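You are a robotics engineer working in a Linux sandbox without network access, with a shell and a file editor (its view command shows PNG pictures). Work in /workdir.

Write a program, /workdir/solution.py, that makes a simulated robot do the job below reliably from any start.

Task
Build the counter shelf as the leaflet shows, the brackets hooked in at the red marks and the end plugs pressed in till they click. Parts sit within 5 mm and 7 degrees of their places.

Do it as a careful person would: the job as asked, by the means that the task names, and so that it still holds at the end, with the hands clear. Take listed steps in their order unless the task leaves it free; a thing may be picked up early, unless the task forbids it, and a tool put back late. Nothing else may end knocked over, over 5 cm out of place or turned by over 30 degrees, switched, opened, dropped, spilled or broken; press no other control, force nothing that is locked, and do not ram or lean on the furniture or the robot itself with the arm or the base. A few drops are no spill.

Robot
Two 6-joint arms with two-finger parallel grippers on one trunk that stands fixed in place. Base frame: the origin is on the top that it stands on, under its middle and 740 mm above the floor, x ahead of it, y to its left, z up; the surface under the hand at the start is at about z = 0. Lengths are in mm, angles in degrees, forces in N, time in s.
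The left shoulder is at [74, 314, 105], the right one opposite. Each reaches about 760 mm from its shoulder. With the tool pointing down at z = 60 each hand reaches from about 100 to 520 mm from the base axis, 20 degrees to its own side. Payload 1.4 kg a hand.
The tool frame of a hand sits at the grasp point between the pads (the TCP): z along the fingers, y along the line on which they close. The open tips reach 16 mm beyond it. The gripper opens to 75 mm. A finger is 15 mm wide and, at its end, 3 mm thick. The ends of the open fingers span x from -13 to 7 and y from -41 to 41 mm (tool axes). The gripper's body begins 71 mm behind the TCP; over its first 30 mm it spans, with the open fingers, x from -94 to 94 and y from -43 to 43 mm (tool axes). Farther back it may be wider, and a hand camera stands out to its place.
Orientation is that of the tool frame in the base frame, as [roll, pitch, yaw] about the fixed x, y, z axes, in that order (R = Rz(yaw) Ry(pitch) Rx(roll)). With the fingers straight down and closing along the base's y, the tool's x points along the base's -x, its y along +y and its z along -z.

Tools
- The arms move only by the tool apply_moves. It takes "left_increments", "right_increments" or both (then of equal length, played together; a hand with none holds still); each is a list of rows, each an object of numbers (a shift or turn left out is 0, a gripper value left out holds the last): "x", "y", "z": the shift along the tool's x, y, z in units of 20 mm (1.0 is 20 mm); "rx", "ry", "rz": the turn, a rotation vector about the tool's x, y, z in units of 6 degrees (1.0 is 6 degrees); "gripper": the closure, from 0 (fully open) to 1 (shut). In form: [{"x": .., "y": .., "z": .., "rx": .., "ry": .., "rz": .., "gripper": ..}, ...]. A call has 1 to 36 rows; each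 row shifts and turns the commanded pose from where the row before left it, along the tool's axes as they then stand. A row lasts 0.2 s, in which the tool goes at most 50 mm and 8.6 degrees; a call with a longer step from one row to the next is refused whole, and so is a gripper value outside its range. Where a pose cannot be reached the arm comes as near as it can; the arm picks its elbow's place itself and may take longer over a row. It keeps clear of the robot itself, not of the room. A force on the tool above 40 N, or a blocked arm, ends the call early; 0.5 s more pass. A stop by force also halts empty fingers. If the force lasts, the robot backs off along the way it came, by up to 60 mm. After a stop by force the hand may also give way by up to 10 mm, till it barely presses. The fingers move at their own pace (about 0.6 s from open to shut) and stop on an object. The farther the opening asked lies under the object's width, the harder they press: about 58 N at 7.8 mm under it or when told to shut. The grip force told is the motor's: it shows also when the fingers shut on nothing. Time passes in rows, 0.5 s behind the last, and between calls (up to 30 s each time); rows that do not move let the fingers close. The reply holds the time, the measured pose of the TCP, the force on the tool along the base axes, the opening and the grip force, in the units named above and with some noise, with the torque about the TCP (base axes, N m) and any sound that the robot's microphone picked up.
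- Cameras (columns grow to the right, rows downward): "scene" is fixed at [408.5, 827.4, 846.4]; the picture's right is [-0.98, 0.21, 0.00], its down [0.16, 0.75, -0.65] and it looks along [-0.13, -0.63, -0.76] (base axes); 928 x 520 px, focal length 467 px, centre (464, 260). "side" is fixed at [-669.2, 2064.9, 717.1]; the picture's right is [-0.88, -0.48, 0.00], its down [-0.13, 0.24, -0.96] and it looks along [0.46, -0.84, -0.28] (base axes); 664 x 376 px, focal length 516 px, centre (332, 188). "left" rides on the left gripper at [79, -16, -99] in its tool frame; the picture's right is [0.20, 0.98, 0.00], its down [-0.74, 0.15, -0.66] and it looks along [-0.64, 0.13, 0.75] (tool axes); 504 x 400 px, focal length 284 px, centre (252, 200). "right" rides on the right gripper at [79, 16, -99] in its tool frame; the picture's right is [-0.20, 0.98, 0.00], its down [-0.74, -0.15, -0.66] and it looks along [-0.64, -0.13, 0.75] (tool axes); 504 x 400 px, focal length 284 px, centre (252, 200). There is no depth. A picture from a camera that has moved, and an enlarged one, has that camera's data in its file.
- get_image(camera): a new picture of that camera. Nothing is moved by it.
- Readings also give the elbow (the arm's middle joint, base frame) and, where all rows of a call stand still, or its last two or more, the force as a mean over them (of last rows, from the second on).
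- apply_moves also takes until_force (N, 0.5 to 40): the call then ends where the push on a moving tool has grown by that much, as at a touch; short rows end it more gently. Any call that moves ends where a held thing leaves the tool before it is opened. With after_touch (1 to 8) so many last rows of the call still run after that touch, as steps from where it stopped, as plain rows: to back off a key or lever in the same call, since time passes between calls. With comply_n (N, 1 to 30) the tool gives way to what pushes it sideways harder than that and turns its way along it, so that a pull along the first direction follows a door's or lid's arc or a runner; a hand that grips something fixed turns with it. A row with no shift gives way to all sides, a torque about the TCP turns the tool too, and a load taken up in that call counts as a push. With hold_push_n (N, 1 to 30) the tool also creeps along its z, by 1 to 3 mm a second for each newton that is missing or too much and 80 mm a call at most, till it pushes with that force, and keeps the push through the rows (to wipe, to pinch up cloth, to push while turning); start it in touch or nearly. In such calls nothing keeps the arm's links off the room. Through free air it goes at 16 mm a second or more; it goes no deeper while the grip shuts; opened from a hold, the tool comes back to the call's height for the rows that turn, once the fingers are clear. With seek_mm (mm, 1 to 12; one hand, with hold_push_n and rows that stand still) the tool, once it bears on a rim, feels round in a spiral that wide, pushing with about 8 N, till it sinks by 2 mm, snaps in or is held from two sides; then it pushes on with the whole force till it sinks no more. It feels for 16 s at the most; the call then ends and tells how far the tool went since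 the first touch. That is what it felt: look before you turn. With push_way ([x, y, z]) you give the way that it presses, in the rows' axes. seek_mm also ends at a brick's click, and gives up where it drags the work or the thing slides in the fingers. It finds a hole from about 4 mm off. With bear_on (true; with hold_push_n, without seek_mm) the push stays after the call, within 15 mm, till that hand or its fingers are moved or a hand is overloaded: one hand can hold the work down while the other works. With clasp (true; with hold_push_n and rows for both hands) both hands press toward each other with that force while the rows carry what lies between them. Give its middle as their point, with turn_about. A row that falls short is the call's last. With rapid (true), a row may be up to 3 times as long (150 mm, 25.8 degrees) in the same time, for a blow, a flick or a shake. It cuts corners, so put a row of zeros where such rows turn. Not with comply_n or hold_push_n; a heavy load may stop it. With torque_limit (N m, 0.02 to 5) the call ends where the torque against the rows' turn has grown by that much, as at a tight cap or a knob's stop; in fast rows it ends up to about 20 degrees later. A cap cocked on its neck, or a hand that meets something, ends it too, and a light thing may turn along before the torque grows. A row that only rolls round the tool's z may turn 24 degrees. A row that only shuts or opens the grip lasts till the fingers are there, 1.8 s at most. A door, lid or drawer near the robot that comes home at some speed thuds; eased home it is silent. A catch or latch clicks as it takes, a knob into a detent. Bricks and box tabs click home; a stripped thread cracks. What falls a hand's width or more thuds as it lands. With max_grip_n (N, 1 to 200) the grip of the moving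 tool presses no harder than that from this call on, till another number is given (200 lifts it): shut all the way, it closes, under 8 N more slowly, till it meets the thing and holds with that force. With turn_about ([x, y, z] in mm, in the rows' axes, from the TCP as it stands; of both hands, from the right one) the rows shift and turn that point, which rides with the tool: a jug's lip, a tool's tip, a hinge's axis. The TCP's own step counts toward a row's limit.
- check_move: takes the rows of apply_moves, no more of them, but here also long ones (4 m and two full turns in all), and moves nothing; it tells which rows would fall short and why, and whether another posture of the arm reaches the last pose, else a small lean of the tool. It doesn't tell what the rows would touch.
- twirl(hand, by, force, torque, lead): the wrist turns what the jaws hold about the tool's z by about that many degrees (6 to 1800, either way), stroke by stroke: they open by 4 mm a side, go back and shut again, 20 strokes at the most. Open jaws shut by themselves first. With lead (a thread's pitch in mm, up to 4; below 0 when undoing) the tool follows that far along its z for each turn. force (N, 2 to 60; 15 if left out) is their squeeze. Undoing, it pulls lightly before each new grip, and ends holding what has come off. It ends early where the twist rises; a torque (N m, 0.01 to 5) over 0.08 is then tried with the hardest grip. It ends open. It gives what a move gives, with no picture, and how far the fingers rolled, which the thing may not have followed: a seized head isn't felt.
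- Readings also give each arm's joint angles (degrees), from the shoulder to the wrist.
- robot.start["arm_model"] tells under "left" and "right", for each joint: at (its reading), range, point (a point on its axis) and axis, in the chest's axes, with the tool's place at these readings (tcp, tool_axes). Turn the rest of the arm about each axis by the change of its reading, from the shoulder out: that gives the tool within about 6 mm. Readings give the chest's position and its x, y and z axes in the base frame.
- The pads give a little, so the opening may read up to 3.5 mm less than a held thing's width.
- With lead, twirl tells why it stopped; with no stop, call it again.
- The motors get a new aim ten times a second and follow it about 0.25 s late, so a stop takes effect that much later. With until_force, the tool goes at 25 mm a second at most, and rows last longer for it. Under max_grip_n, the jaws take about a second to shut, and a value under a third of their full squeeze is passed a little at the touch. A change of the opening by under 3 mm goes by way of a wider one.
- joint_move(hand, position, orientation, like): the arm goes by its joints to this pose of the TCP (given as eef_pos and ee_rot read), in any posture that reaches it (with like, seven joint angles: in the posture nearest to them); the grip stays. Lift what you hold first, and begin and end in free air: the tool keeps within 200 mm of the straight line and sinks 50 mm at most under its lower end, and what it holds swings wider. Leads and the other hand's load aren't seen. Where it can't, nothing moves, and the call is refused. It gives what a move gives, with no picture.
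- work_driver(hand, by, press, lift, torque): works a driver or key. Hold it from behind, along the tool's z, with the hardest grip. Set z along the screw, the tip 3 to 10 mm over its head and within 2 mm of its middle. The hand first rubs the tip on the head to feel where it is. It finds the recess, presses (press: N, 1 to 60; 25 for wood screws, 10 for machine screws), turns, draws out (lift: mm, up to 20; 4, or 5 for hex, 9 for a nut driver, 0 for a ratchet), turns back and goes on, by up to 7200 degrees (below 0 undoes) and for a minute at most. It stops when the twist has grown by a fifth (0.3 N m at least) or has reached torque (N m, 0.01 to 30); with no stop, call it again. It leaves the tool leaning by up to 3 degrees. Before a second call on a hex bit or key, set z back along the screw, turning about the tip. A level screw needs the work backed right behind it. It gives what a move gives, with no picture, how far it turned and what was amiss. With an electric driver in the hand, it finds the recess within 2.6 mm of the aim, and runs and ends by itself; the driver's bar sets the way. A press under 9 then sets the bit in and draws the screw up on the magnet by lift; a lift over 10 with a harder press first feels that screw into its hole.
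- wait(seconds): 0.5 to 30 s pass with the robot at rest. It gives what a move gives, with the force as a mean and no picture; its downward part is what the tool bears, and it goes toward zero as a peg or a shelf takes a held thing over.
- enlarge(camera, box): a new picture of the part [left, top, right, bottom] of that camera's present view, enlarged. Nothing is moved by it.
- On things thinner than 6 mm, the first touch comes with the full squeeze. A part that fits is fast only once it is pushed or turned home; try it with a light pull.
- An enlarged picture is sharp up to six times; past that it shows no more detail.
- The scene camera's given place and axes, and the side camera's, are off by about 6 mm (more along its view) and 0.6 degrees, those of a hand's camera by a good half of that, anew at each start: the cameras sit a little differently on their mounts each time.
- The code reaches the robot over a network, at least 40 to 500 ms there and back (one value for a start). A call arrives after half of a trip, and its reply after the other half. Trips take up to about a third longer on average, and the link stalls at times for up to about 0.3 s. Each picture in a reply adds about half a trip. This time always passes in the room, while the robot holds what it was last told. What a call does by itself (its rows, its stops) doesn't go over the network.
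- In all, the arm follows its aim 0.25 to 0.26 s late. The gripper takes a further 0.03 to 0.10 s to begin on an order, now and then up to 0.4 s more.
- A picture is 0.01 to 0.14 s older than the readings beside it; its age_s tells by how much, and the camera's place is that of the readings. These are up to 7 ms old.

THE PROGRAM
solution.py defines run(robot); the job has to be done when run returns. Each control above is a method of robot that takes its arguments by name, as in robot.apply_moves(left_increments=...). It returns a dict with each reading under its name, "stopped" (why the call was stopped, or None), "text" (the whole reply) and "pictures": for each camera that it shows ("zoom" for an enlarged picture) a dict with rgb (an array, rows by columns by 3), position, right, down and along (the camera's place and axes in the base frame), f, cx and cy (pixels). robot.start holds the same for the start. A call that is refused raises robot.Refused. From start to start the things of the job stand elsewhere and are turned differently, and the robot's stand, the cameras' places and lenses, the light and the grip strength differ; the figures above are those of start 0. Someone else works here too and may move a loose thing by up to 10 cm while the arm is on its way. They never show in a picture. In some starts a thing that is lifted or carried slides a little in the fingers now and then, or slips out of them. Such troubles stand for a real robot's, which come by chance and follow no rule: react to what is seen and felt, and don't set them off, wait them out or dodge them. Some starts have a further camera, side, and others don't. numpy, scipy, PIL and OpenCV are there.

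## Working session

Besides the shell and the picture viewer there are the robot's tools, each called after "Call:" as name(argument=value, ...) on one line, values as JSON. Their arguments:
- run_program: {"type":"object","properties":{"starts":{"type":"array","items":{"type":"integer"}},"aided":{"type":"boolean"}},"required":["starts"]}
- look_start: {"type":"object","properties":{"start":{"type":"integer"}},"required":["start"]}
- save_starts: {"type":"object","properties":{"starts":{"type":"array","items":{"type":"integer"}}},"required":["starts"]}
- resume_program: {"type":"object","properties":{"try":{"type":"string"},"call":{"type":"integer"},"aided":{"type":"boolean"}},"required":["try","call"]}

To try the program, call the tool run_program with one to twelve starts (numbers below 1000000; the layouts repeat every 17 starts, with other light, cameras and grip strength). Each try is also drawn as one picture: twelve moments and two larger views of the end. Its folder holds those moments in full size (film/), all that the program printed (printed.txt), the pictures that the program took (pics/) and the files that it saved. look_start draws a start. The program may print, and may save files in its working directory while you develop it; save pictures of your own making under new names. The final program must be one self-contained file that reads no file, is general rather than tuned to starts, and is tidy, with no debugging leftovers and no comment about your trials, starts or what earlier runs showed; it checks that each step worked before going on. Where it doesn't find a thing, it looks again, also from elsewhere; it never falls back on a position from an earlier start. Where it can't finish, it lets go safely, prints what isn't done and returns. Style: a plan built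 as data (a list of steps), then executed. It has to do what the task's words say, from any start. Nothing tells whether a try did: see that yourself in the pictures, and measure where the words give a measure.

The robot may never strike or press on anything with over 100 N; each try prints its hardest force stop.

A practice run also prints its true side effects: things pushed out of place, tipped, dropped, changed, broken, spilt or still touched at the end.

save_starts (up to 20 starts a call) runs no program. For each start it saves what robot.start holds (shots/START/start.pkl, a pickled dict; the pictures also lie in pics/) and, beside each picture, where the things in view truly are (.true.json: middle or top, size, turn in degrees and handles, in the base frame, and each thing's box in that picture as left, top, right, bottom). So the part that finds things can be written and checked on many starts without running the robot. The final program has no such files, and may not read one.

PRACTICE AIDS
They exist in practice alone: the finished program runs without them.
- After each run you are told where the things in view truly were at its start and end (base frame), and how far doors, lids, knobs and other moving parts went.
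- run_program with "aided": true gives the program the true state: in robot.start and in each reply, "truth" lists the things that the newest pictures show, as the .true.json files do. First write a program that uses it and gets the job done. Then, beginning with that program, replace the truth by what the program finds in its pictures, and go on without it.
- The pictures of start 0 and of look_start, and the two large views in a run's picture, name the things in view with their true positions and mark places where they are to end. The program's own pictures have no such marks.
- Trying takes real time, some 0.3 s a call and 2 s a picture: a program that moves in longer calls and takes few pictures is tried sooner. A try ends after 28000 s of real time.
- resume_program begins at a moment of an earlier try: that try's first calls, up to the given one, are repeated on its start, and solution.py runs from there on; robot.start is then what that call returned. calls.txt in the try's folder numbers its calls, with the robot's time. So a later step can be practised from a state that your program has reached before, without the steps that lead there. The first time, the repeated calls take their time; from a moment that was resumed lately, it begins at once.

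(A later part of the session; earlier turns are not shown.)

```bash
cd /workdir; cat solution.py; wc -l src/*.py; cat src/g_xsurvey.py
```

```text
exec(open('/workdir/dev/drop.py').read())
prog.SETBACKS=7;ST['cap']=1250
B,K,P,R,U='board','bracket','plug','rail','upright'
def main(robot):
    L=START%17
    if L in(5,6): tests(robot,[(K,0)]+[(U,1),(R,1),(P,1)]*3)
    elif L in(0,2,9): tests(robot,[(B,1)]*9)
    elif L in(4,3): tests(robot,[(U,1),(U,1),(R,1),(R,1),(P,1),(P,1),(U,1)])
    else: tests(robot,[(P,1),(P,1),(R,1),(R,1),(U,1),(U,1),(P,1),(P,1)])
   118 src/a_math.py
   109 src/b_shapes.py
   119 src/c_parts.py
   450 src/d_vision.py
   187 src/e_arm.py
   344 src/f_motion.py
   246 src/g_world.py
   565 src/g_xsurvey.py
   338 src/h_grasps.py
   356 src/i_skills.py
   166 src/j_plinth.py
   174 src/k_plan.py
  3172 total
# ---------------------------------------------------------------------------
# Finding things: many placings of a shape are tried against several pictures
# ---------------------------------------------------------------------------

# count: how many there are; reach: the mm by which a first guess may be off; tries: how many guesses that takes;
# proof: the share of its edges that must show; probes: points of it that are grey; zone: for the large things, the
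# least and the most of x, y and yaw
Stock = collections.namedtuple("Stock", "count reach tries proof probes zone", defaults=[None, None])
STOCK = {"left tray": Stock(1, 12, 12000, 0.45, grid(0, (-140, 140), 8), ((230, 100, -125), (500, 700, -55))),
         "right tray": Stock(1, 12, 12000, 0.45, grid(0, (-140, 140), 8), ((230, -650, -125), (500, -50, -55))),
         "plinth": Stock(1, 9, 25000, 0.48, grid((-SOCKET_X, SOCKET_X), SOCKET_Y, 45), ((120, -220, 0), (400, 320, 360))),
         "upright": Stock(2, 8, 30000, 0.55), "board": Stock(2, 10, 30000, 0.55), "rail": Stock(2, 8, 10000, 0.55),
         "bracket": Stock(4, 7, 30000, 0.56), "plug": Stock(2, 4, 40000, 0.64)}


def holders(kind, tray):
    """Where a tray's holders would keep the parts of a kind."""
    s = 1 if tray == "left tray" else -1
    return {"upright": [shift(78 * s, -140, 28) @ turn(x=-90)],
            "board": [pose((-83 * s, 0, 56), rot(120 * unit((-1, s, -s))))],
            "rail": [shift(-25 * s, 20, 18) @ turn(z=90)],
            "bracket": [shift(25 * s, y, 56) for y in (-20, 135)]}.get(kind, [])


@functools.cache
def loaded(tray):
    """The shape of a tray with the two large parts in it."""
    pieces, marks = [piece for piece in SHAPES[tray].pieces if piece[0][:, 2].max() < 16], []
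    for kind in ("upright", "board"):
        (T,) = holders(kind, tray)
        pieces += [(apply(T, corners), *rest) for corners, *rest in SHAPES[kind].pieces]
        marks += [(apply(T, outline), T[:3, :3] @ normal, colour) for outline, normal, colour in SHAPES[kind].marks if colour]
    return Shape(pieces, marks)


@functools.cache
def rests(kind):
    """The poses in which a part can lie on a level surface, its middle over the origin."""
    shape, found = SHAPES[kind], [np.eye(4)] * (kind != "board")
    hull, middle = ConvexHull(shape.corners), shape.skin.mean(0)
    for plane in np.unique(hull.equations.round(3), axis=0):
        foot = middle - (plane[:3] @ middle + plane[3] + 0.2) * plane[:3]
        if (hull.equations[:, :3] @ foot + hull.equations[:, 3]).max() < 0 and norm(foot - middle) < 30:
            if all(T[2, :3] @ plane[:3] > -0.99 for T in found):
                found.append(inv(frame((0, 0, 0), -plane[:3], (0.3, 1, 0.2))))
    return [shift(*-apply(T, shape.centre)[:2], -apply(T, shape.corners)[:, 2].min()) @ T for T in found]


def bulk(shape):
    """Points all over a shape and within it."""
    return np.vstack([shell(shape), 0.55 * shell(shape) + np.r_[0.45 * shape.centre, 0]])


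def spun(T, twists, centre):
    """Poses turned about a point of theirs and shifted."""
    R, pivot = Rotation.from_rotvec(np.radians(twists[:, 3:])).as_matrix(), T[:, :3, :3] @ centre + T[:, :3, 3]
    result = T.copy()
    result[:, :3, :3] = R @ T[:, :3, :3]
    result[:, :3, 3] = pivot + twists[:, :3] - result[:, :3, :3] @ centre
    return result


def settled(shape, T, bodies):
    """Lets a shape come to rest on some bodies from each of many poses: it rocks till its middle gets no lower."""
    cell, middles, R = 3, T[:, :3, :3] @ shape.centre + T[:, :3, 3], np.float32(T[:, :3, :3])
    low, high = (np.percentile(middles[:, :2], share, axis=0) + margin for share, margin in ((1, -shape.radius), (99, shape.radius)))
    ranges = [np.arange(a, b, cell) for a, b in zip(low, high)]
    ground, eye = np.dstack(np.meshgrid(*ranges, [0], indexing="ij")).reshape(-1, 3), np.array([300, 0, 1e6])
    blockers = screens(bodies)
    relief = np.concatenate([norm(part - eye) - first_hit(eye, part, blockers) for part in np.array_split(ground, 20)])
    relief = np.float32(relief.reshape(len(ranges[0]), -1))
    points = np.float32(np.vstack([shape.corners, shape.point[::len(shape.point) // 40], shape.skin[:int(shape.radius)]]) - shape.centre)
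    levers = np.array([norm(np.cross(points, axis)).mean() for axis in np.eye(3)])
    heights, places = np.full(len(T), np.inf), np.float32((middles[:, :2, None] - low[:, None]) / cell + 0.5)
    for size in np.r_[0, np.geomspace(0.25, 0.006, 40)] * shape.radius:
        tries = R @ np.float32(Rotation.from_rotvec(size / levers * RANDOM.standard_normal((len(T), 3))).as_matrix())
        p = (tries.reshape(-1, 3) @ points.T).reshape(len(T), 3, -1)
        at = (p[:, :2] / cell + places).astype(np.int32)
        height = (relief.ravel().take(at[:, 0] * relief.shape[1] + at[:, 1], mode="clip") - p[:, 2]).max(1)
        R[height < heights], heights = tries[height < heights], np.minimum(height, heights)
    T = np.tile(np.eye(4), (len(T), 1, 1))
    T[:, :3, :3] = Rotation.from_matrix(R).as_matrix()
    T[:, :3, 3] = np.c_[middles[:, :2], heights] - T[:, :3, :3] @ shape.centre
    return T


class Shot:
    """A view that is kept, with the robot as it stood in it."""

    STEP, FAR = 4, 3000

    def __init__(self, view, robot):
        self.view, self.noted = view, []
        self.robot = [Body(b.name, b.shape, inv(view.camera.pose) @ b.pose, view.camera) for b in robot]
        columns, rows = np.meshgrid(*(np.arange(0, n, self.STEP) + self.STEP / 2 - 0.5 for n in view.size))
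        self.rays = np.dstack([(np.dstack([columns, rows]) - view.centre) / view.f, np.ones(rows.shape)])
        self.depth = np.full(rows.shape, self.FAR, np.float32)

    def shadow(self, body):
        """The depth at which a body stands in each part of the picture."""
        C, depth = self.view.camera.pose, np.full_like(self.depth, self.FAR)
        for corners, planes in zip((p[0] for p in body.shape.pieces), solids([body])):
            pixels, depths = self.view.project(apply(body.pose, corners))
            if depths.max() > 1:
                (left, top), (right, bottom) = np.clip([pixels.min(0) / self.STEP, pixels.max(0) / self.STEP + 1], 0, 999).astype(int)
                rays, part = self.rays[top:bottom, left:right], depth[top:bottom, left:right]
                own = planes @ C
                slope = np.tensordot(own[:, :3], rays, (1, 2)) + 1e-9
                at = -own[:, 3, None, None] / slope
                enters, leaves = np.where(slope < 0, at, -np.inf).max(0), np.where(slope > 0, at, np.inf).min(0)
                part[:] = np.where((enters < leaves) & (enters > 0), np.minimum(part, enters), part)
        return depth

    def screen(self, things):
        """Takes note of what is known to stand in the picture."""
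        for body in [b for b in self.robot + things if b not in self.noted]:
            self.depth = np.minimum(self.depth, self.shadow(body))
            if body.name not in ("link", "finger"):
                self.view.claim(Outline(self.view, body, screens(self.robot + things), 9000))
            self.noted.append(body)

    def locate(self, p, slack):
        """For points in the camera's frame (3 x ...): their places in the picture's maps, and which of them show."""
        view, z = self.view, np.maximum(p[2], 1)
        u, v = ((p[k] * (view.f / z) + np.float32(view.centre[k] + 0.5)).astype(np.int32) for k in (0, 1))
        shown = (u >= 2) & (u < view.size[0] - 2) & (v >= 2) & (v < view.size[1] - 2)
        shown &= z < self.depth.ravel().take(v // self.STEP * self.depth.shape[1] + u // self.STEP, mode="clip") + slack
        return v * view.size[0] + u, shown

    def tint(self, points, colour):
        """How well points agree with a colour, and which of them show."""
        at, shown = self.locate(apply(inv(self.view.camera.pose), points).T, 6)
        return self.view.colour[colour].ravel().take(at, mode="clip") / 255, shown

    def rate(self, shape, T, count, reach):
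        """For each pose of a shape: how much of it shows, and how much of that lies on edges and has its colour."""
        view, f4 = self.view, np.float32
        M = (inv(view.camera.pose) @ T).astype(f4)
        R, t = M[:, :3, :3].transpose(1, 0, 2), M[:, :3, 3].T[:, :, None]
        eye = -(R * t).sum(0)
        long = np.nonzero(shape.length > min(8, 1.5 * reach))[0]
        k = long[np.linspace(0, len(long) - 1, count).astype(int)]
        p, way = R @ shape.point[k].T.astype(f4) + t, R @ shape.way[k].T.astype(f4)
        front1, front2 = (eye @ n[k].T.astype(f4) > (n * shape.point)[k].sum(1).astype(f4) for n in (shape.n1, shape.n2))
        du, dv = (way[j] - p[j] / np.maximum(p[2], 1) * way[2] for j in (0, 1))
        layer = (np.arctan2(du, -dv) * f4(BINS / np.pi) + f4(BINS + 0.5)).astype(np.int32) % BINS
        at, shown = self.locate(p, 3 + reach)
        shown &= view.claimed.ravel().take(at, mode="clip") == 0
        scale = view.f / np.maximum(M[:, 2, 3:], 60)
        weight = np.where(front1 & front2, f4(0.45), front1 | front2) * shown * np.minimum(np.hypot(du, dv), 1)
        distance = view.distance.ravel().take(layer * view.size.prod() + at, mode="clip") / (3 + 2 * reach * scale)
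        near = (weight / (1 + distance * distance)).sum(1)
        k = slice(count // 2)
        at, shown = self.locate(R @ shape.skin[k].T.astype(f4) + t, 3 + reach)
        shown &= eye @ shape.skin_normal[k].T.astype(f4) > (shape.skin_normal * shape.skin)[k].sum(1).astype(f4)
        tint = shown * np.where(shape.skin_colour[k] == RED, f4(3), f4(1))
        hue = (view.colour.ravel().take(shape.skin_colour[k] * view.size.prod() + at, mode="clip") * tint).sum(1) / 255
        worth = np.minimum(scale[:, 0] * shape.radius / 25, 1) / count
        return worth * weight.sum(1), worth * near * (0.25 + 0.75 * (hue + 0.7) / (tint.sum(1) + 1))


def rating(shots, shape, T, count, reach):
    """By how much poses of a shape agree with the shots, beyond chance."""
    shown, agreed = np.zeros((2, len(T)))
< truncated lines 213-377 >
...s:
            value, shows = shot.tint(points, colour)
            tint, shown = tint + value * shows, shown + shows
        return (tint + 0.1) / (shown + 0.5)

    def bareness(self, points):
        """How far some points have bare wood around them, from 0 to 1."""
        ground = grid(range(0, 700, 10), range(-800, 900, 10), 0)
        ground[:, 2] = self.levels(ground)
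        wood = cv2.blur(self.tinted(ground, WOOD).reshape(70, -1), (9, 9))
        rows, columns = np.clip((points[:, :2] + (5, 805)) // 10, 0, (69, 169)).astype(int).T
        return np.clip((wood[rows, columns] - 0.18) / 0.25, 0, 1)

    def guesses(self, kind, spots=None):
        """Poses in which a thing may lie, anywhere or around some spots, drawn where the shots show its colour."""
        stock, shape, poses = STOCK[kind], SHAPES[kind], np.array(rests(kind))
        for shot in self.shots:
            shot.screen(self.world.things)
        count = (6 if kind != "plinth" else 12) * stock.tries
        if stock.zone:
            places, rest = RANDOM.uniform(*stock.zone, (count, 3)), np.zeros(count, int)
            yaws, places[:, 2] = places[:, 2].copy(), 0
            spin = Rotation.from_euler("z", yaws[:, None], degrees=True)
            odds = np.prod([self.tinted(places + spin.apply(probe), GREY) ** 2 for probe in stock.probes], 0)
        else:
            odds = self.likelihood(self.points, [kind]) * (self.covered > 0)
            if spots is None:
                places = RANDOM.choice(self.points, count, p=odds / odds.sum()) + RANDOM.uniform(-15, 15, (count, 3))
            else:
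                places = RANDOM.choice(spots, stock.tries) + RANDOM.normal(0, 0.25 * shape.radius, (stock.tries, 3))
            count = len(places)
            yaws, places[:, 2] = RANDOM.uniform(0, 360, count), self.levels(places)
            rest = RANDOM.integers(len(poses), size=count) * ((kind != "plug") | (RANDOM.random(count) < 0.4))
            odds = self.tinted(places + (poses[:, :3, :3] @ shape.centre + poses[:, :3, 3])[rest], shape.skin_colour[0]) ** 5
            odds *= 1 + 6 * self.bareness(places)
        k = np.argsort(RANDOM.exponential(size=count) / odds)[:stock.tries]
        T = spun(poses[rest[k]], np.column_stack([places[k], np.zeros((len(k), 2)), yaws[k]]), shape.centre)
        return np.vstack([T, self.tumbled(kind, T[:6000])]) if not stock.zone and (self.lost or self.round > 3) else T

    def tumbled(self, kind, T):
        """Poses in which a part may have fallen to rest on other things, around some others. A long one keeps its heading."""
        shape, world, count = SHAPES[kind], self.world, len(T)
        middles, T = T[:, :3, :3] @ shape.centre + T[:, :3, 3], T.copy()
        T[::2] = spun(T[::2], RANDOM.normal(0, (0, 0, 0, 60, 60, 60), (len(T[::2]), 6)), shape.centre)
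        anchors = [b.anchor for b in self.lost if b.name == kind and b.anchor is not None and shape.radius > 100]
        for k, anchor in enumerate(anchors):
            own = slice(k, 2 * count // 3, len(anchors))
            along = anchor[:3, np.ptp(shape.corners, axis=0).argmax()]
            rolls = np.outer(RANDOM.uniform(-180, 180, len(T[own])), np.r_[0, 0, 0, along])
            T[own] = spun(spun(np.tile(anchor, (len(rolls), 1, 1)), rolls, shape.centre), RANDOM.normal(0, (0, 0, 0, 0, 0, 18), rolls.shape), shape.centre)
            middles[own] = RANDOM.normal(apply(anchor, shape.centre), 50, (len(rolls), 3))
        T[:, :3, 3] = middles - T[:, :3, :3] @ shape.centre
        around = [world.plates, world.room, *world.things]
        low = [b for b in around if apply(b.pose, b.shape.corners)[:, 2].min() < 60]
        return settled(shape, T, around) if low == around else np.vstack([settled(shape, T[::2], around), settled(shape, T[1::2], low)])

    def oddness(self, kind, middles):
        """How far some places are, from 0 to 1, from where the missing parts of a kind can have got to since they fell."""
        anchors = [b.anchor for b in self.lost if b.name == kind]
        if len(anchors) < STOCK[kind].count - len(self.world.find(kind)) or any(anchor is None for anchor in anchors):
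            return np.zeros(len(middles))
        away = np.min([norm((middles - apply(anchor, SHAPES[kind].centre))[:, :2]) for anchor in anchors], 0)
        return np.clip((away - 110 - 0.3 * SHAPES[kind].radius) / 120, 0, 1)

    def bear_out(self, bodies, shots, wide=False):
        for shot in shots:
            self.world.belief.fit(shot.view, bodies, self.world.things + shot.robot, tries=1500, count=2, wide=wide)

    def face_up(self, rail):
        """Turns a rail over if its pegs show on the other side of the bar."""
        over = rail.pose @ FLIPS["rail"][1]
        bar, votes = solids([rail])[:1], []
        for T in (rail.pose, over):
            pegs, vote = apply(T, grid((-PEG_X, PEG_X), (-1, 1), (-3, -5))), 0
            for shot in self.shots:
                eye, (tint, shown) = shot.view.camera.pose[:3, 3], shot.tint(pegs, GREEN)
                apart = ~hidden(eye, 2 * pegs - eye, (bar - (0, 0, 0, 1.5), np.array([[*rail.middle, 130]])))
                vote += (tint - 0.4) @ (shown & apart)
            votes.append(vote + 0.5 * T[2, 2])
        note("pegs", np.array(votes))
        if votes[1] > votes[0]:
            rail.pose = over

    def find_tray(self, kind):
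        """Looks for a loaded tray in the newest shot, whose camera may still be well off."""
        world, shot = self.world, self.shots[-1]
        wobble = 0.1 if shot.view.camera is world.camera else 0.6
        found = search([shot], loaded(kind), self.guesses(kind), STOCK[kind].reach, lambda T, reach: 0, wobble)
        for T, score in list(zip(*found))[:2]:
            start = world.belief.snapshot()
            bodies = [world.add(kind, level(*T[:2, 3], 0, heading(T)), (15, 15, 0.3, 0.1, 0.1, 2.5))]
            for part in ("upright", "board"):
                bodies.append(world.add(part, holders(part, kind)[0], (1, 0.4), bodies[0]))
            self.bear_out(bodies, [shot])
            verdicts = [self.verdict(b, [shot]) for b in bodies]
            note("tray", kind, bodies[0].middle, heading(T), score, np.array(verdicts))
            if all(good for _, good in verdicts[1:]) and np.mean([v[0] for v in verdicts]) > 0.5:
                self.bear_out(bodies, self.shots[-2::-1], wide=True)
                for body in bodies[1:]:
                    world.belief.attach(body, None)
                return
            for body in bodies:
                world.remove(body)
            world.belief.restore(start)

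    def find_leaflet(self):
        """It stands between the trays, just before the wall. Its print is too easily taken for edges to tell about the cameras."""
        world = self.world
        for body in world.find("leaflet"):
            world.remove(body)
        x, y, _ = np.mean([b.middle for b in world.things if b.name in TRAYS], 0)
        leaflet = world.add("leaflet", level(x + 130, y, 0, -90), (8, 8, 0.3, 0.1, 0.1, 1.5))
        start = world.belief.snapshot()
        self.bear_out([leaflet], self.shots)
        fitted = leaflet.pose
        world.belief.restore(start)
        leaflet.pose = fitted
        note("leaflet", leaflet.middle, heading(leaflet.pose), *self.verdict(leaflet, self.shots))
        world.set_wall()

    def candidates(self, kind):
        """Poses in which a missing thing seems to lie. For the small parts the best spots are searched again."""
        world, stock, shape = self.world, STOCK[kind], SHAPES[kind]
        earlier = np.reshape([b.pose for b in self.lost if b.name == kind], (-1, 4, 4))
        stowed = np.reshape([b.pose @ H for b in world.things if b.name in TRAYS for H in holders(kind, b.name)], (-1, 4, 4))

        def merit(T, reach):
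            """A thing mostly stands upright on something; a patch of its colour amid bare table speaks for it."""
            middles = T[:, :3, :3] @ shape.centre + T[:, :3, 3]
            room = clearance(bulk(shape), T, solids([world.table, *world.things]), 10.0) if len(T) < 1000 else 0
            there = (abs(T[:, None] - earlier)[:, :, :3].max(3).max(2) < 4).any(1)
            return ((0.12 + 0.07 * self.bareness(middles)) * self.tinted(middles, shape.pieces[0][1]) + 0.04 * (T[:, 2, 2] > 0.9)
                    - 0.03 * np.maximum(0, abs(room) - 1 - 0.5 * reach) * ~there - 0.15 * self.oddness(kind, middles))

        T, scores = search(self.shots, shape, np.vstack([self.guesses(kind), earlier, stowed]), stock.reach, merit, 0.1 if stock.zone else 0.6)
        if kind in ("bracket", "plug"):
            best = T[:stock.count - len(world.find(kind)) + 1]
            more = self.guesses(kind, best[:, :3, :3] @ shape.centre + best[:, :3, 3])
            more = search(self.shots, shape, more, 0.7 * stock.reach, merit, 0.6, len(best) + 1)
            T, scores = np.vstack([T, more[0]]), np.r_[scores, more[1]]
        vacant = [H for H in stowed if all(norm(b.middle - apply(H, shape.centre)) > 30 for b in world.find(kind))]
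        return [T[k] for k in distinct(shape, T, scores, 3, stock.count + 6, 3) if scores[k] > 0.16] + vacant

    def place(self, kind, T):
        """Adds a thing, fitted to the shots. One that seems to rest on the table is taken to."""
        shape, spread = SHAPES[kind], (1.5, 2)
        up = max((rest[2, :3] for rest in rests(kind)), key=lambda up: up @ T[2, :3])
        flat = nudged(T, np.r_[0, 0, 0, np.degrees(np.cross(T[:3, :3] @ up, (0, 0, 1)))], apply(T, shape.centre))
        height = apply(flat, shape.corners)[:, 2].min()
        if STOCK[kind].zone or (up @ T[2, :3] > 0.985 and height < 4.5):
            T, spread = shift(z=-height) @ flat, (3, 3, 0.3, 0.1, 0.1, 1) if STOCK[kind].zone else (1.5, 1.5, 0.5, 0.7, 0.7, 2)
        body = self.world.add(kind, T, spread)
        self.bear_out([body], self.shots)
        if kind == "rail":
            self.face_up(body)
        if kind == "board":
            others = [b for b in self.world.things if b is not body]
            body.pose = body.pose @ turned_over(body, FLIPS[kind], [(shot.view, screens(others + shot.robot)) for shot in self.shots])[0]
            self.world.belief.loosen(body, (1.5, 0.7), keep=0)
            self.bear_out([body], self.shots[-3:])
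        return body

    def adopt(self, body):
        """Takes a thing that was found for the nearest one of its kind that was lost."""
        for lost in sorted((b for b in self.lost if b.name == body.name), key=lambda b: norm(b.middle - body.middle))[:1]:
            body.anchor, body.origin = lost.anchor, lost.origin
            self.lost.remove(lost)

    def trial(self, kind, T):
        """How well a thing at a pose is borne out and how likely it is there, from how many places, and the thing as fitted."""
        world = self.world
        start, body = world.belief.snapshot(), self.place(kind, T)
        share, good = self.verdict(body, self.shots)
        world.remove(body)
        world.belief.restore(start)
        share *= 1 - 0.25 * (clearance(shell(body.shape), body.pose, solids([world.table, *world.things]))[0] > 4.5)
        errors = sum(b.name == kind and abs(b.pose - body.pose)[:3].max(0) @ (9, 9, 9, 1) < 10 for b in world.errors)
        share -= 0.2 * self.oddness(kind, body.middle[None])[0] + 0.05 * min(errors, 3)
        note("try", kind, body.middle, body.pose[2, :3], heading(body.pose, 1), share, good)
        return share, good, body

    def rivals(self, body):
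        """Other poses in which a thing would look much the same."""
        shape = body.shape
        yield from body.pose @ likenesses(shape) if body.name in ("bracket", "upright") else ()
        for rest in rests(body.name) if body.name in ("bracket", "plug") else ():
            places = RANDOM.normal(body.middle, 2 + 0.05 * shape.radius, (1500, 3))
            twists = np.c_[places[:, :2], self.levels(places), 0 * places[:, :2], RANDOM.uniform(0, 360, 1500)]
            T = spun(np.tile(rest, (1500, 1, 1)), twists, shape.centre)
            yield T[rating(self.shots, shape, T, 70, 1.5).argmax()]

    def find(self, kind):
        """Adds the things of a kind that two shots bear out; a doubtful one is kept as a hunch."""
        world, stock, spots = self.world, STOCK[kind], []
        trials = sorted((self.trial(kind, T) for T in self.candidates(kind)), key=lambda trial: -trial[0])
        for share, _, body in list(trials):
            if len(spots) <= stock.count - len(world.find(kind)) and all(norm(body.middle - spot) > 20 for spot in spots):
                spots.append(body.middle)
                trials += [self.trial(kind, T) for T in self.rivals(body)] if 0.36 < share < 0.8 else []
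        taken, floors = [], solids([b for b in world.things if b.name in FIXTURES[:3]])
        floors[..., 3] -= 20 * (floors[..., 2] < -0.9)
        for share, good, body in sorted(trials, key=lambda trial: -trial[0]):
            others = np.vstack([floors, solids([b for b in world.things + taken if b.name not in FIXTURES])])
            if kind in self.missing() and clearance(bulk(body.shape), body.pose, others)[0] > -3 - 0.4 * self.round:
                if share > stock.proof * (1 - 0.015 * self.round) + 0.025 * max(0, 5 - self.round) * bool(self.lost) and good > 1:
                    self.adopt(self.place(kind, body.pose))
                elif share > 0.7 * stock.proof:
                    taken.append(body)
                    checks = sum(norm(body.middle - middle) < 15 for middle in self.checked)
                    self.hunches.append((share / stock.proof - 0.25 * checks, kind, body.middle))

    def complete(self, rounds=10):
        """Gives whether all things are found."""
        world = self.world
        try:
            for self.round in range(rounds):
                for look in (self.look_from_afar, self.look_from_near):
                    look()
                    for kind in TRAYS if not world.find("leaflet") else ():
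                        if kind in self.missing():
                            self.find_tray(kind)
                if (not world.find("leaflet") or (self.round == 2 and not world.find("plinth"))) and not set(TRAYS) & set(self.missing()):
                    self.find_leaflet()
                for promise, _, middle in sorted((h for h in self.hunches if h[1] in self.missing()), key=lambda h: -h[0])[:2]:
                    if promise > 0.7 + 0.2 * (self.round < 4):
                        self.check(middle)
                if self.round >= (1 if self.lost else 2) and world.find("leaflet"):
                    self.hunches = []
                    for kind in self.missing():
                        self.find(kind)
                    if not self.missing():
                        break
        finally:
            for shot in list(self.shots):
                self.discard(shot)
            world.belief.cov[:len(world.first_doubt), :len(world.first_doubt)] += 0.02 * world.first_doubt
        return not self.missing()
```

```bash
cd /workdir; cat src/h_grasps.py
```

```text
# ---------------------------------------------------------------------------
# Grasps: how a part can be held, and which holds suit a place
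# ---------------------------------------------------------------------------

SPARE, BACK, LIFT = 18.0, 34.0, 40.0    # the extra opening, and how far the hand stands off and lifts
ASIDE = 20.0                            # the cost of having to lay a part down somehow and start afresh
# pose: the tool in the part's frame; firmness: up to 1; rough: whether the part settles between the pads as it will;
# entry: the tool before the fingers shut; gape: more opening, for a finger that slides in under the part
Grasp = collections.namedtuple("Grasp", "pose width firmness rough entry gape", defaults=[1, False, None, 0])


def flush_grasps(kind):
    """The holds with both pads flat on the part."""
    shape = SHAPES[kind]
    pad = grid(range(-29, 8, 2), 1, range(-15, 16, 2))
    pad = pad[TIPS[1].depth(pad) < 0]
    body = np.vstack([shell(PALM), grouped(np.array([[79, 0, -100, 30.0], [-44, 0, -120, 35]]))])
    for axis, width, points in PARTS[kind].grips:
        closing, across = np.eye(3)[axis], np.eye(3)[(axis + 1) % 3]
        G = np.array([frame(point, rot(angle * closing) @ across, flip * closing) @ shift(z=-6)
                      for point in points for angle in range(0, 360, 5 if shape.radius < 30 else 10) for flip in (1, -1)])
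        fingers = np.vstack([moved(shift(y=s * (width / 2 + 1.5)), shell(TIPS[s]))[0] for s in (-1, 1)])
        for T in G[(clearance(body, G, shape.planes) > 6) & (clearance(fingers, G, shape.planes) > 0.5)]:
            spots = [apply(T, pad * (1, s * (width / 2 - 0.7), 1)) for s in (-1, 1)]
            spots = min((p[shape.depth(p) < 0] for p in spots), key=len)
            if len(spots) >= 12:
                lever = norm(np.cross(spots.mean(0) - shape.centre, closing))
                yield T, width, min(1, len(spots) / 80) ** 0.5 - lever * PARTS[kind].weight / 400, False, T, 0


def pinches(kind, up):
    """Rough holds from above on a part that lies flat."""
    for (axis, width, middle, height), flip, twist, lean, rock in itertools.product(
            PARTS[kind].flats, (1, -1), (0, -10, 10), range(-45, 46, 15), range(-24, 25, 8)):
        T = frame(middle, -up, rot(twist * up) @ np.multiply(flip, axis)) @ turn(x=rock) @ turn(y=lean) @ shift(z=-12)
        lowest = (apply(T, grid((-7, 7), (-width / 2 - SPARE / 2 - 3, width / 2 + SPARE / 2 + 3), 16)) @ up).min()
        overlap = height * np.cos(np.radians(rock)) - 1 - width * np.sin(np.radians(abs(rock)))
        if overlap > 4.5 and up @ (middle - SHAPES[kind].centre) > -1:
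            T = shift(*up * (up @ middle + 4 - height / 2 - lowest)) @ T
            yield T, width, overlap / 12 - 0.7 - (abs(lean) + 2 * abs(twist) + width) / 150, True, T, 0


def scoops(up):
    """Rough holds on a board that lies flat: one finger slides in under a long edge, and lifts it on shutting."""
    for x, side, swing, pitch, flip in itertools.product(range(-72, 73, 18), (1, -1), range(-36, 37, 12), (14, 19, 25, 32), (1, -1)):
        edge, inward = np.array([x, 48 * side, BOARD / 2]), rot(swing * up) @ (0, -side, 0)
        steep = frame(edge - up * (BOARD / 2 + 0.6) - inward * (4 + abs(swing) / 8), inward - np.tan(np.radians(pitch)) * up, flip * up)
        firmness = -0.1 - abs(x) / 200 - abs(swing) / 100
        yield frame(edge, inward, flip * up) @ shift(z=-5), BOARD, firmness, True, steep @ shift(y=37.5 * flip, z=-16), 75


@functools.cache
def grasps(kind, up=None):
    """The holds on a kind of part, as arrays; with the rough ones if it lies flat with this direction of its own up."""
    rough = [*pinches(kind, np.array(up)), *(scoops(np.array(up)) if kind == "board" else ())] if up else []
    return Grasp(*map(np.array, zip(*flush_grasps(kind), *rough)))


def flat_side(part):
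    """The direction of its own that a part has up if it lies flat, else None."""
    thin = np.ptp(part.shape.corners, axis=0).argmin()
    return tuple(np.sign(part.pose[2, thin]) * np.eye(3)[thin]) if abs(part.pose[2, thin]) > 0.85 and part.parent is None else None


def holds_on(part):
    return grasps(part.name, flat_side(part)) if PARTS[part.name].flats and flat_side(part) else grasps(part.name)


def some(holds, index):
    return Grasp(*(values[index] for values in holds))


def ease(arm, holds, stations, blockers):
    """For each hold, how easy the hardest station is, from 0 (impossible) to 1.

    A station is (the part's pose, the extra opening, how far the hand stands back).
    """
    q = np.array([arm.posture(T @ holds.pose @ shift(z=-back)) for T, _, back in stations])
    slack = arm.leeway(q).min(0)
    room = np.where(slack > 2.5, 25.0, 0)
    for postures, (_, spare, back) in zip(q, stations):
        for width in np.unique(holds.width):
            part = np.nonzero((room > 1) & (holds.width == width))[0]
            if len(part):
                here = arm.room(postures[part], blockers, min(75, width + spare))
                room[part] = np.minimum(room[part], here - (2 if back == BACK else 0))
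    easy = 0.65 * np.minimum(1, np.sqrt(abs(room) / 12)) + 0.35 * np.minimum(1, slack / 14)
    return np.where(room > 1, easy * np.minimum(1, slack / 8), 0)


def stretch(arm, tools):
    """What it costs to have the hand far out, or close to the other shoulder."""
    out = norm(tools[..., :2, 3] - arm.shoulder[:2, 3])
    near = norm(tools[..., :3, 3] - 166 * tools[..., :3, 2] - arm.other.shoulder[:3, 3])
    return np.clip((out - 480) / 100, 0, 1.5) + np.clip((290 - near) / 80, 0, 2)


def grip_stations(T, spare=SPARE):
    return [(T, spare, back) for back in (0, BACK / 2, BACK)]


def way_in(kind, place):
    """The part's poses on its way to its place."""
    return [place @ shift(*offset) for offset, _, _ in PARTS[kind].way]


def lift_stations(T, spare=SPARE):
    return grip_stations(T, spare) + [(T, 0, 0), (shift(z=LIFT) @ T, 0, 0)]


def pick_ease(arm, holds, part, give=0):
    """For each hold: how easy it is to take, the tool's pose for that in the part's frame, and the extra opening.

    In a tight place the fingers open less, or come askew and let the part turn as they shut; give: the mm by which
    they may brush a tray.
    """
    trays = [b for b in arm.world.things if b.name in TRAYS]
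    blockers = np.vstack([arm.world.blockers(arm, [part, *trays, *arm.other.bodies]), solids(trays) + (0, 0, 0, give)])
    best, entries, spares = np.zeros(len(holds.pose)), holds.entry.copy(), np.full(len(holds.pose), SPARE)
    hinges = unit(np.cross(part.pose[2, :3], holds.pose[:, :3, 1]))
    for tilt, spare in ((0, SPARE), (0, 11), (0, 7), (10, 14), (-10, 14), (20, 16), (-20, 16), (30, SPARE), (-30, SPARE)):
        if best.max() < 0.6 and (not tilt or PARTS[part.name].weight < 1):
            poses = spun(holds.entry, np.c_[0 * hinges, tilt * hinges], np.zeros(3))
            easy = ease(arm, holds._replace(pose=poses, width=holds.width + holds.gape), lift_stations(part.pose, spare), blockers)
            easy *= (1 - abs(tilt) / 50 - (SPARE - spare) ** 2 / 300) * ~(holds.rough & bool(tilt))
            better = easy > best
            best[better], entries[better], spares[better] = easy[better], poses[better], spare
    return best, entries, spares + holds.gape


def place_ease(arm, holds, kind, place, without=()):
    """For each of the part's equal turns, and each hold."""
    blockers = arm.world.blockers(arm, [*without, *arm.other.bodies])
    places = [place @ turn(z=angle) for angle in PARTS[kind].turns]
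    return np.array([ease(arm, holds, [(W, 0, 0) for W in way_in(kind, T)] + grip_stations(T), blockers) for T in places]) * ~holds.rough


def cost_of(easy):
    return np.where(easy > 0, 1 - easy, np.inf)


def cheapest(costs, count):
    """The indices of a varied lot of low costs."""
    order = np.argsort(costs + 0.35 * RANDOM.random(len(costs)))
    return order[np.isfinite(costs[order])][:count]


class Meetings:
    """Ways to pass a part from hand to hand in the air."""

    def __init__(self, world, part, holds):
        self.world, self.part, self.holds = world, part, holds
        self.blockers = solids([world.table, world.room, world.guard] + [b for b in world.things if b is not part])
        T = frame(RANDOM.uniform((120, -220, 170), (400, 220, 440), (5000, 3)), *RANDOM.standard_normal((2, 5000, 3)))
        T = T @ shift(*-part.centre)
        self.places = T[clearance(shell(part.shape), T, self.blockers, 60) > 55][:2000]

    def reach(self, arm, index):
        return np.array([arm.leeway(arm.posture(self.places @ G)) for G in self.holds.pose[index]])

    def rate(self, arm, own, others):
        """For the arm's holds against the other arm's: how well the two go together, from 0 to 1."""
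        holds, common = self.holds, (self.reach(arm, own) > 10) * 1.0 @ (self.reach(arm.other, others) > 10).T
        room = np.zeros(common.shape)
        for row, k in enumerate(own):
            hand = solids(arm.hand_at(holds.pose[k], holds.width[k] + SPARE) + arm.hand_at(holds.pose[k], holds.width[k])[2:])
            for width in np.unique(holds.width[others]):
                alike = (common[row] > 1) & (holds.width[others] == width)
                balls, G = arm.other.hand_balls(width + SPARE), holds.pose[others[alike]]
                room[row, alike] = clearance(balls, G, hand)
        return np.where(room > 7, 0.7 * np.sqrt(abs(room) / 25) + 0.3 * np.minimum(1, common / 25), 0)

    def place(self, arm, own, other):
        """Where the part can be while the arm and the other one have these holds, or None."""
        pair, holds = ((arm, own), (arm.other, other)), self.holds
        slack = np.minimum(*(self.reach(a, [k])[0] for a, k in pair))
        for T in self.places[cheapest(cost_of((slack > 7) * np.minimum(slack / 25, 1)) + self.places[:, 2, 3] / 500, 25)]:
            postures = [a.posture(np.array([T @ holds.pose[k] @ shift(z=-b) for b in (0, BACK / 2, BACK, BACK + 15)])) for a, k in pair]
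            if all(a.leeway(q).min() > 4 and a.room(q, self.blockers, holds.width[k] + SPARE).min() > 22
                   and a.apart(q, a.other.ghost(p[0], holds.width[j]), holds.width[k] + SPARE).min() > 6
                   and a.room(q, solids([Body("part", self.part.shape, T)]), hand=False).min() > 15
                   for (a, k), (_, j), q, p in zip(pair, pair[::-1], postures, postures[::-1])):
                return T


# A leg of a part's journey: the arm takes it with a grasp, where it lies (at is None), from the other hand, or after
# it has been put down; entry and spare: the tool's pose and the extra opening before the fingers shut
Leg = collections.namedtuple("Leg", "arm grasp entry spare at rests", defaults=[SPARE, None, False])
# taking: the cost of the first leg alone; place: where the part goes, in the turn that suits; None to set it aside
Trip = collections.namedtuple("Trip", "cost taking part legs place", defaults=[(), None])


class Journey:
    """Finds the best way to bring a part to a place: directly, by putting it down once, or from hand to hand."""

    def __init__(self, world, part, place):
        self.world, self.part, self.place = world, part, place
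        holds, holder = holds_on(part), world.holder(part)
        if holder:
            own = (inv(part.local), holder.gap + 0.5, 1, holder.rough, inv(part.local), 0)
            holds = Grasp(*(np.concatenate([[value], rest]) for value, rest in zip(own, holds)))
        self.holds, self.starts, self.ends, self.turns, self.entries = holds, {}, {}, {}, {}
        for arm in world.arms:
            if holder:
                self.starts[arm] = cost_of((np.arange(len(holds.pose)) == 0) * (arm is holder))
                self.entries[arm] = holds.pose, 0 * holds.width + SPARE
            else:
                taking, entries, spares = pick_ease(arm, holds, part, np.clip(world.setbacks - 2, 0, 4))
                askew = norm(rotvec(np.linalg.solve(entries, holds.pose)))
                eyes = (part.pose @ entries @ shift(z=-BACK) @ arm.camera.local)[:, :3, 3]
                blind = hidden(part.middle, eyes, screens([b for b in world.things if b is not part]))
                self.starts[arm] = cost_of(taking) + self.drawbacks(arm, part.pose) + askew / 25 + 15 * blind / part.shape.radius
                self.entries[arm] = entries, spares
            turns = np.array(PARTS[part.name].turns)
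            costs = 1.5 * cost_of(place_ease(arm, holds, part.name, place, [part])) + [self.drawbacks(arm, place @ turn(z=a)) for a in turns]
            self.ends[arm], self.turns[arm] = costs.min(0), turns[costs.argmin(0)]

    def drawbacks(self, arm, T):
        """What each hold costs on the part at a pose; more if it is like one with which this step went wrong."""
        holds, mishaps = self.holds, [leg.grasp.pose for leg in self.world.mishaps if leg.arm is arm]
        blame = sum(0.2 + 0.7 * np.exp(-(abs(holds.pose - G) * (1, 1, 1, 0.02)).sum((1, 2)) ** 2) for G in mishaps)
        return 0.7 * (1 - holds.firmness) + stretch(arm, T @ holds.pose) + blame + 0.08 * RANDOM.random(len(holds.pose))

    def meetings(self):
        return Meetings(self.world, self.part, self.holds)

    def direct(self, arm):
        cost = self.starts[arm] + self.ends[arm]
        yield cost.min(), [(arm, cost.argmin())]

    def by_table(self, arm):
        """Only a plug stands well on the table."""
        first = cheapest(self.starts[arm], 12)
        if self.part.name != "plug" or not len(first):
            return
        places = np.array([shift(x, y, 10) @ turn(z=a) for x, y, a in RANDOM.uniform((120, -500, 0), (420, 550, 360), (800, 3))])
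        others = solids([self.world.room] + [b for b in self.world.things if b is not self.part])
        places = places[(clearance(shell(self.part.shape), places, others, 30) > 28) & (self.world.beyond(places[:, :3, 3]) < -60)]

        def there(hand, index, costs):
            holds = some(self.holds, np.tile(index, len(places)))
            holds = holds._replace(pose=np.repeat(places, len(index), 0) @ holds.pose)
            easy = ease(hand, holds, lift_stations(np.eye(4)), self.world.blockers(hand, [self.part, *hand.other.bodies]))
            return (cost_of(easy) + stretch(hand, holds.pose)).reshape(len(places), -1) + costs[index]

        before = there(arm, first, self.starts[arm])
        for taker in self.world.arms:
            last = cheapest(self.ends[taker] + cost_of(self.holds.pose[:, 2, 2] < -0.55), 16)
            if len(last):
                after = there(taker, last, self.ends[taker])
                k = (before.min(1) + after.min(1)).argmin()
                yield before[k].min() + after[k].min() + 0.3, [(arm, first[before[k].argmin()]), (taker, last[after[k].argmin()], places[k], True)]

    def across(self, arm):
        first, last = cheapest(self.starts[arm], 30), cheapest(self.ends[arm.other], 50)
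        if len(first) and len(last):
            cost = self.starts[arm][first, None] + self.ends[arm.other][last] + cost_of(self.meetings.rate(arm, first, last)) + 1
            for i, j in zip(*np.unravel_index(cheapest(cost.ravel(), 12), cost.shape)):
                at = self.meetings.place(arm, first[i], last[j])
                if at is not None:
                    yield cost[i, j], [(arm, first[i]), (arm.other, last[j], at)]
                    return

    def there_and_back(self, arm):
        first, last = cheapest(self.starts[arm], 20), cheapest(self.ends[arm], 20)
        if len(first) and len(last):
            weakness = 0.5 * (1 - self.holds.firmness) + cost_of(~self.holds.rough)
            middle = cheapest(0.6 * weakness, 200)
            before, after = (cost_of(self.meetings.rate(arm, own, middle)) + costs[own, None]
                             for own, costs in ((first, self.starts[arm]), (last, self.ends[arm])))
            cost = before.min(0) + after.min(0) + weakness[middle] + 2
            for m in cheapest(cost, 12):
                i, j = first[before[:, m].argmin()], last[after[:, m].argmin()]
                at = [self.meetings.place(arm, k, middle[m]) for k in (i, j)]
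                if at[0] is not None and at[1] is not None:
                    yield cost[m], [(arm, i), (arm.other, middle[m], at[0]), (arm, j, at[1])]
                    return

    def aside(self, arm):
        yield self.starts[arm].min() + ASIDE, [(arm, self.starts[arm].argmin())]

    def best(self):
        """The cheapest trip; its cost is infinite if there is none."""
        cost, legs = np.inf, None
        for way, enough in ((self.direct, 1.4), (self.by_table, 1.8), (self.across, 2.9), (self.there_and_back, ASIDE), (self.aside, np.inf)):
            cost, legs = min([(cost, legs)] + [found for arm in self.world.arms for found in way(arm)], key=lambda f: f[0])
            if cost < enough:
                (arm, k), *later = legs
                taking, plan = self.starts[arm][k], [Leg(arm, some(self.holds, k), *(values[k] for values in self.entries[arm]))]
                for arm, k, *rest in later:
                    plan.append(Leg(arm, some(self.holds, k), self.holds.pose[k], SPARE, *rest))
                return Trip(cost, taking, self.part, plan, self.place @ turn(z=self.turns[arm][k]) if cost < ASIDE else None)
        return Trip(cost, cost, self.part)


class Drags:
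    """Ways to draw a part that lies flat in a bad place into the open, under shut fingertips."""

    def __init__(self, world, part):
        self.world, self.part = world, part
        self.blockers = {arm: world.blockers(arm, [part, *arm.other.bodies]) for arm in world.arms}
        others = solids([world.room, world.guard, *(arm.links[0] for arm in world.arms), *(b for b in world.things if b is not part)])
        ways = np.arange(0, 261, 4)[:, None, None] * np.array([turn(z=angle)[:3, 0] for angle in range(0, 360, 5)])
        room = clearance(shell(part.shape), shifts(ways + (0, 0, 2.5)) @ part.pose, others, 30.0).reshape(ways.shape[:2])
        free = (np.minimum.accumulate(room) > min(room[0, 0], 1) - 1) & (norm(ways) > 15)
        outside = world.beyond(apply(part.pose, part.shape.corners) + ways[:, :, None]).max(2)
        free &= outside <= max(0, outside[0, 0])
        index = cheapest(-room[free] / 120, 60)
        self.ways = ways[free][index]
        self.costs = np.minimum(self.pick_costs(), 4) + norm(self.ways) / 800 - room[free][index] / 300 if len(index) else np.zeros(0)

    def pick_costs(self):
        """What it would cost to take the part after each of the ways."""
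        part, holds, costs = self.part, holds_on(self.part), []
        weakness = 0.7 * (1 - holds.firmness) + norm(rotvec(np.linalg.solve(holds.entry, holds.pose))) / 25
        for arm in self.world.arms:
            clear = clearance(arm.hand_balls(75), part.pose @ holds.entry, solids([self.world.table])) > 0
            index = np.concatenate([cheapest(cost_of(clear & (holds.rough == rough)) + 0.4 * weakness, 40) for rough in (False, True)])
            tools = (shifts(self.ways)[:, None] @ part.pose @ holds.entry[index]).reshape(-1, 4, 4)
            easy = ease(arm, Grasp(tools, np.tile((holds.width + holds.gape)[index], len(self.ways))), lift_stations(np.eye(4)), self.blockers[arm])
            costs.append(((cost_of(easy) + stretch(arm, tools)).reshape(len(self.ways), -1) + weakness[index]).min(1, initial=np.inf))
        return np.min(costs, 0)

    def best(self, below):
        """The arm, its tool in the part's frame, and the way, for the drag that leaves the cheapest pick; or None."""
        shape, T = self.part.shape, self.part.pose
        tops = shape.skin[shape.skin_normal @ T[2, :3] > 0.8]
        for way in self.ways[cheapest(np.where(self.costs < below, 3 * self.costs, np.inf), 12)]:
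            ahead = shape.skin.mean(0) + 0.15 * np.ptp(shape.corners, axis=0) * (unit(way) @ T[:3, :3])
            spot = apply(T, tops[norm(tops - ahead).argmin()])
            tools = frame(spot, RANDOM.normal((0, 0, -1), (0.5, 0.5, 0), (500, 3)), RANDOM.standard_normal((500, 3))) @ shift(z=-16)
            stations = [(shift(*share * way), 0, back) for share, back in ((0, BACK), (0, 0), (0.33, 0), (0.67, 0), (1, 0), (1, BACK))]
            costs = np.array([cost_of(ease(arm, Grasp(tools, np.zeros(500)), stations, self.blockers[arm])) + stretch(arm, tools) + tools[:, 2, 2]
                              for arm in self.world.arms])
            if costs.min() < np.inf:
                side, k = np.unravel_index(costs.argmin(), costs.shape)
                return self.world.arms[side], inv(T) @ tools[k], way
```

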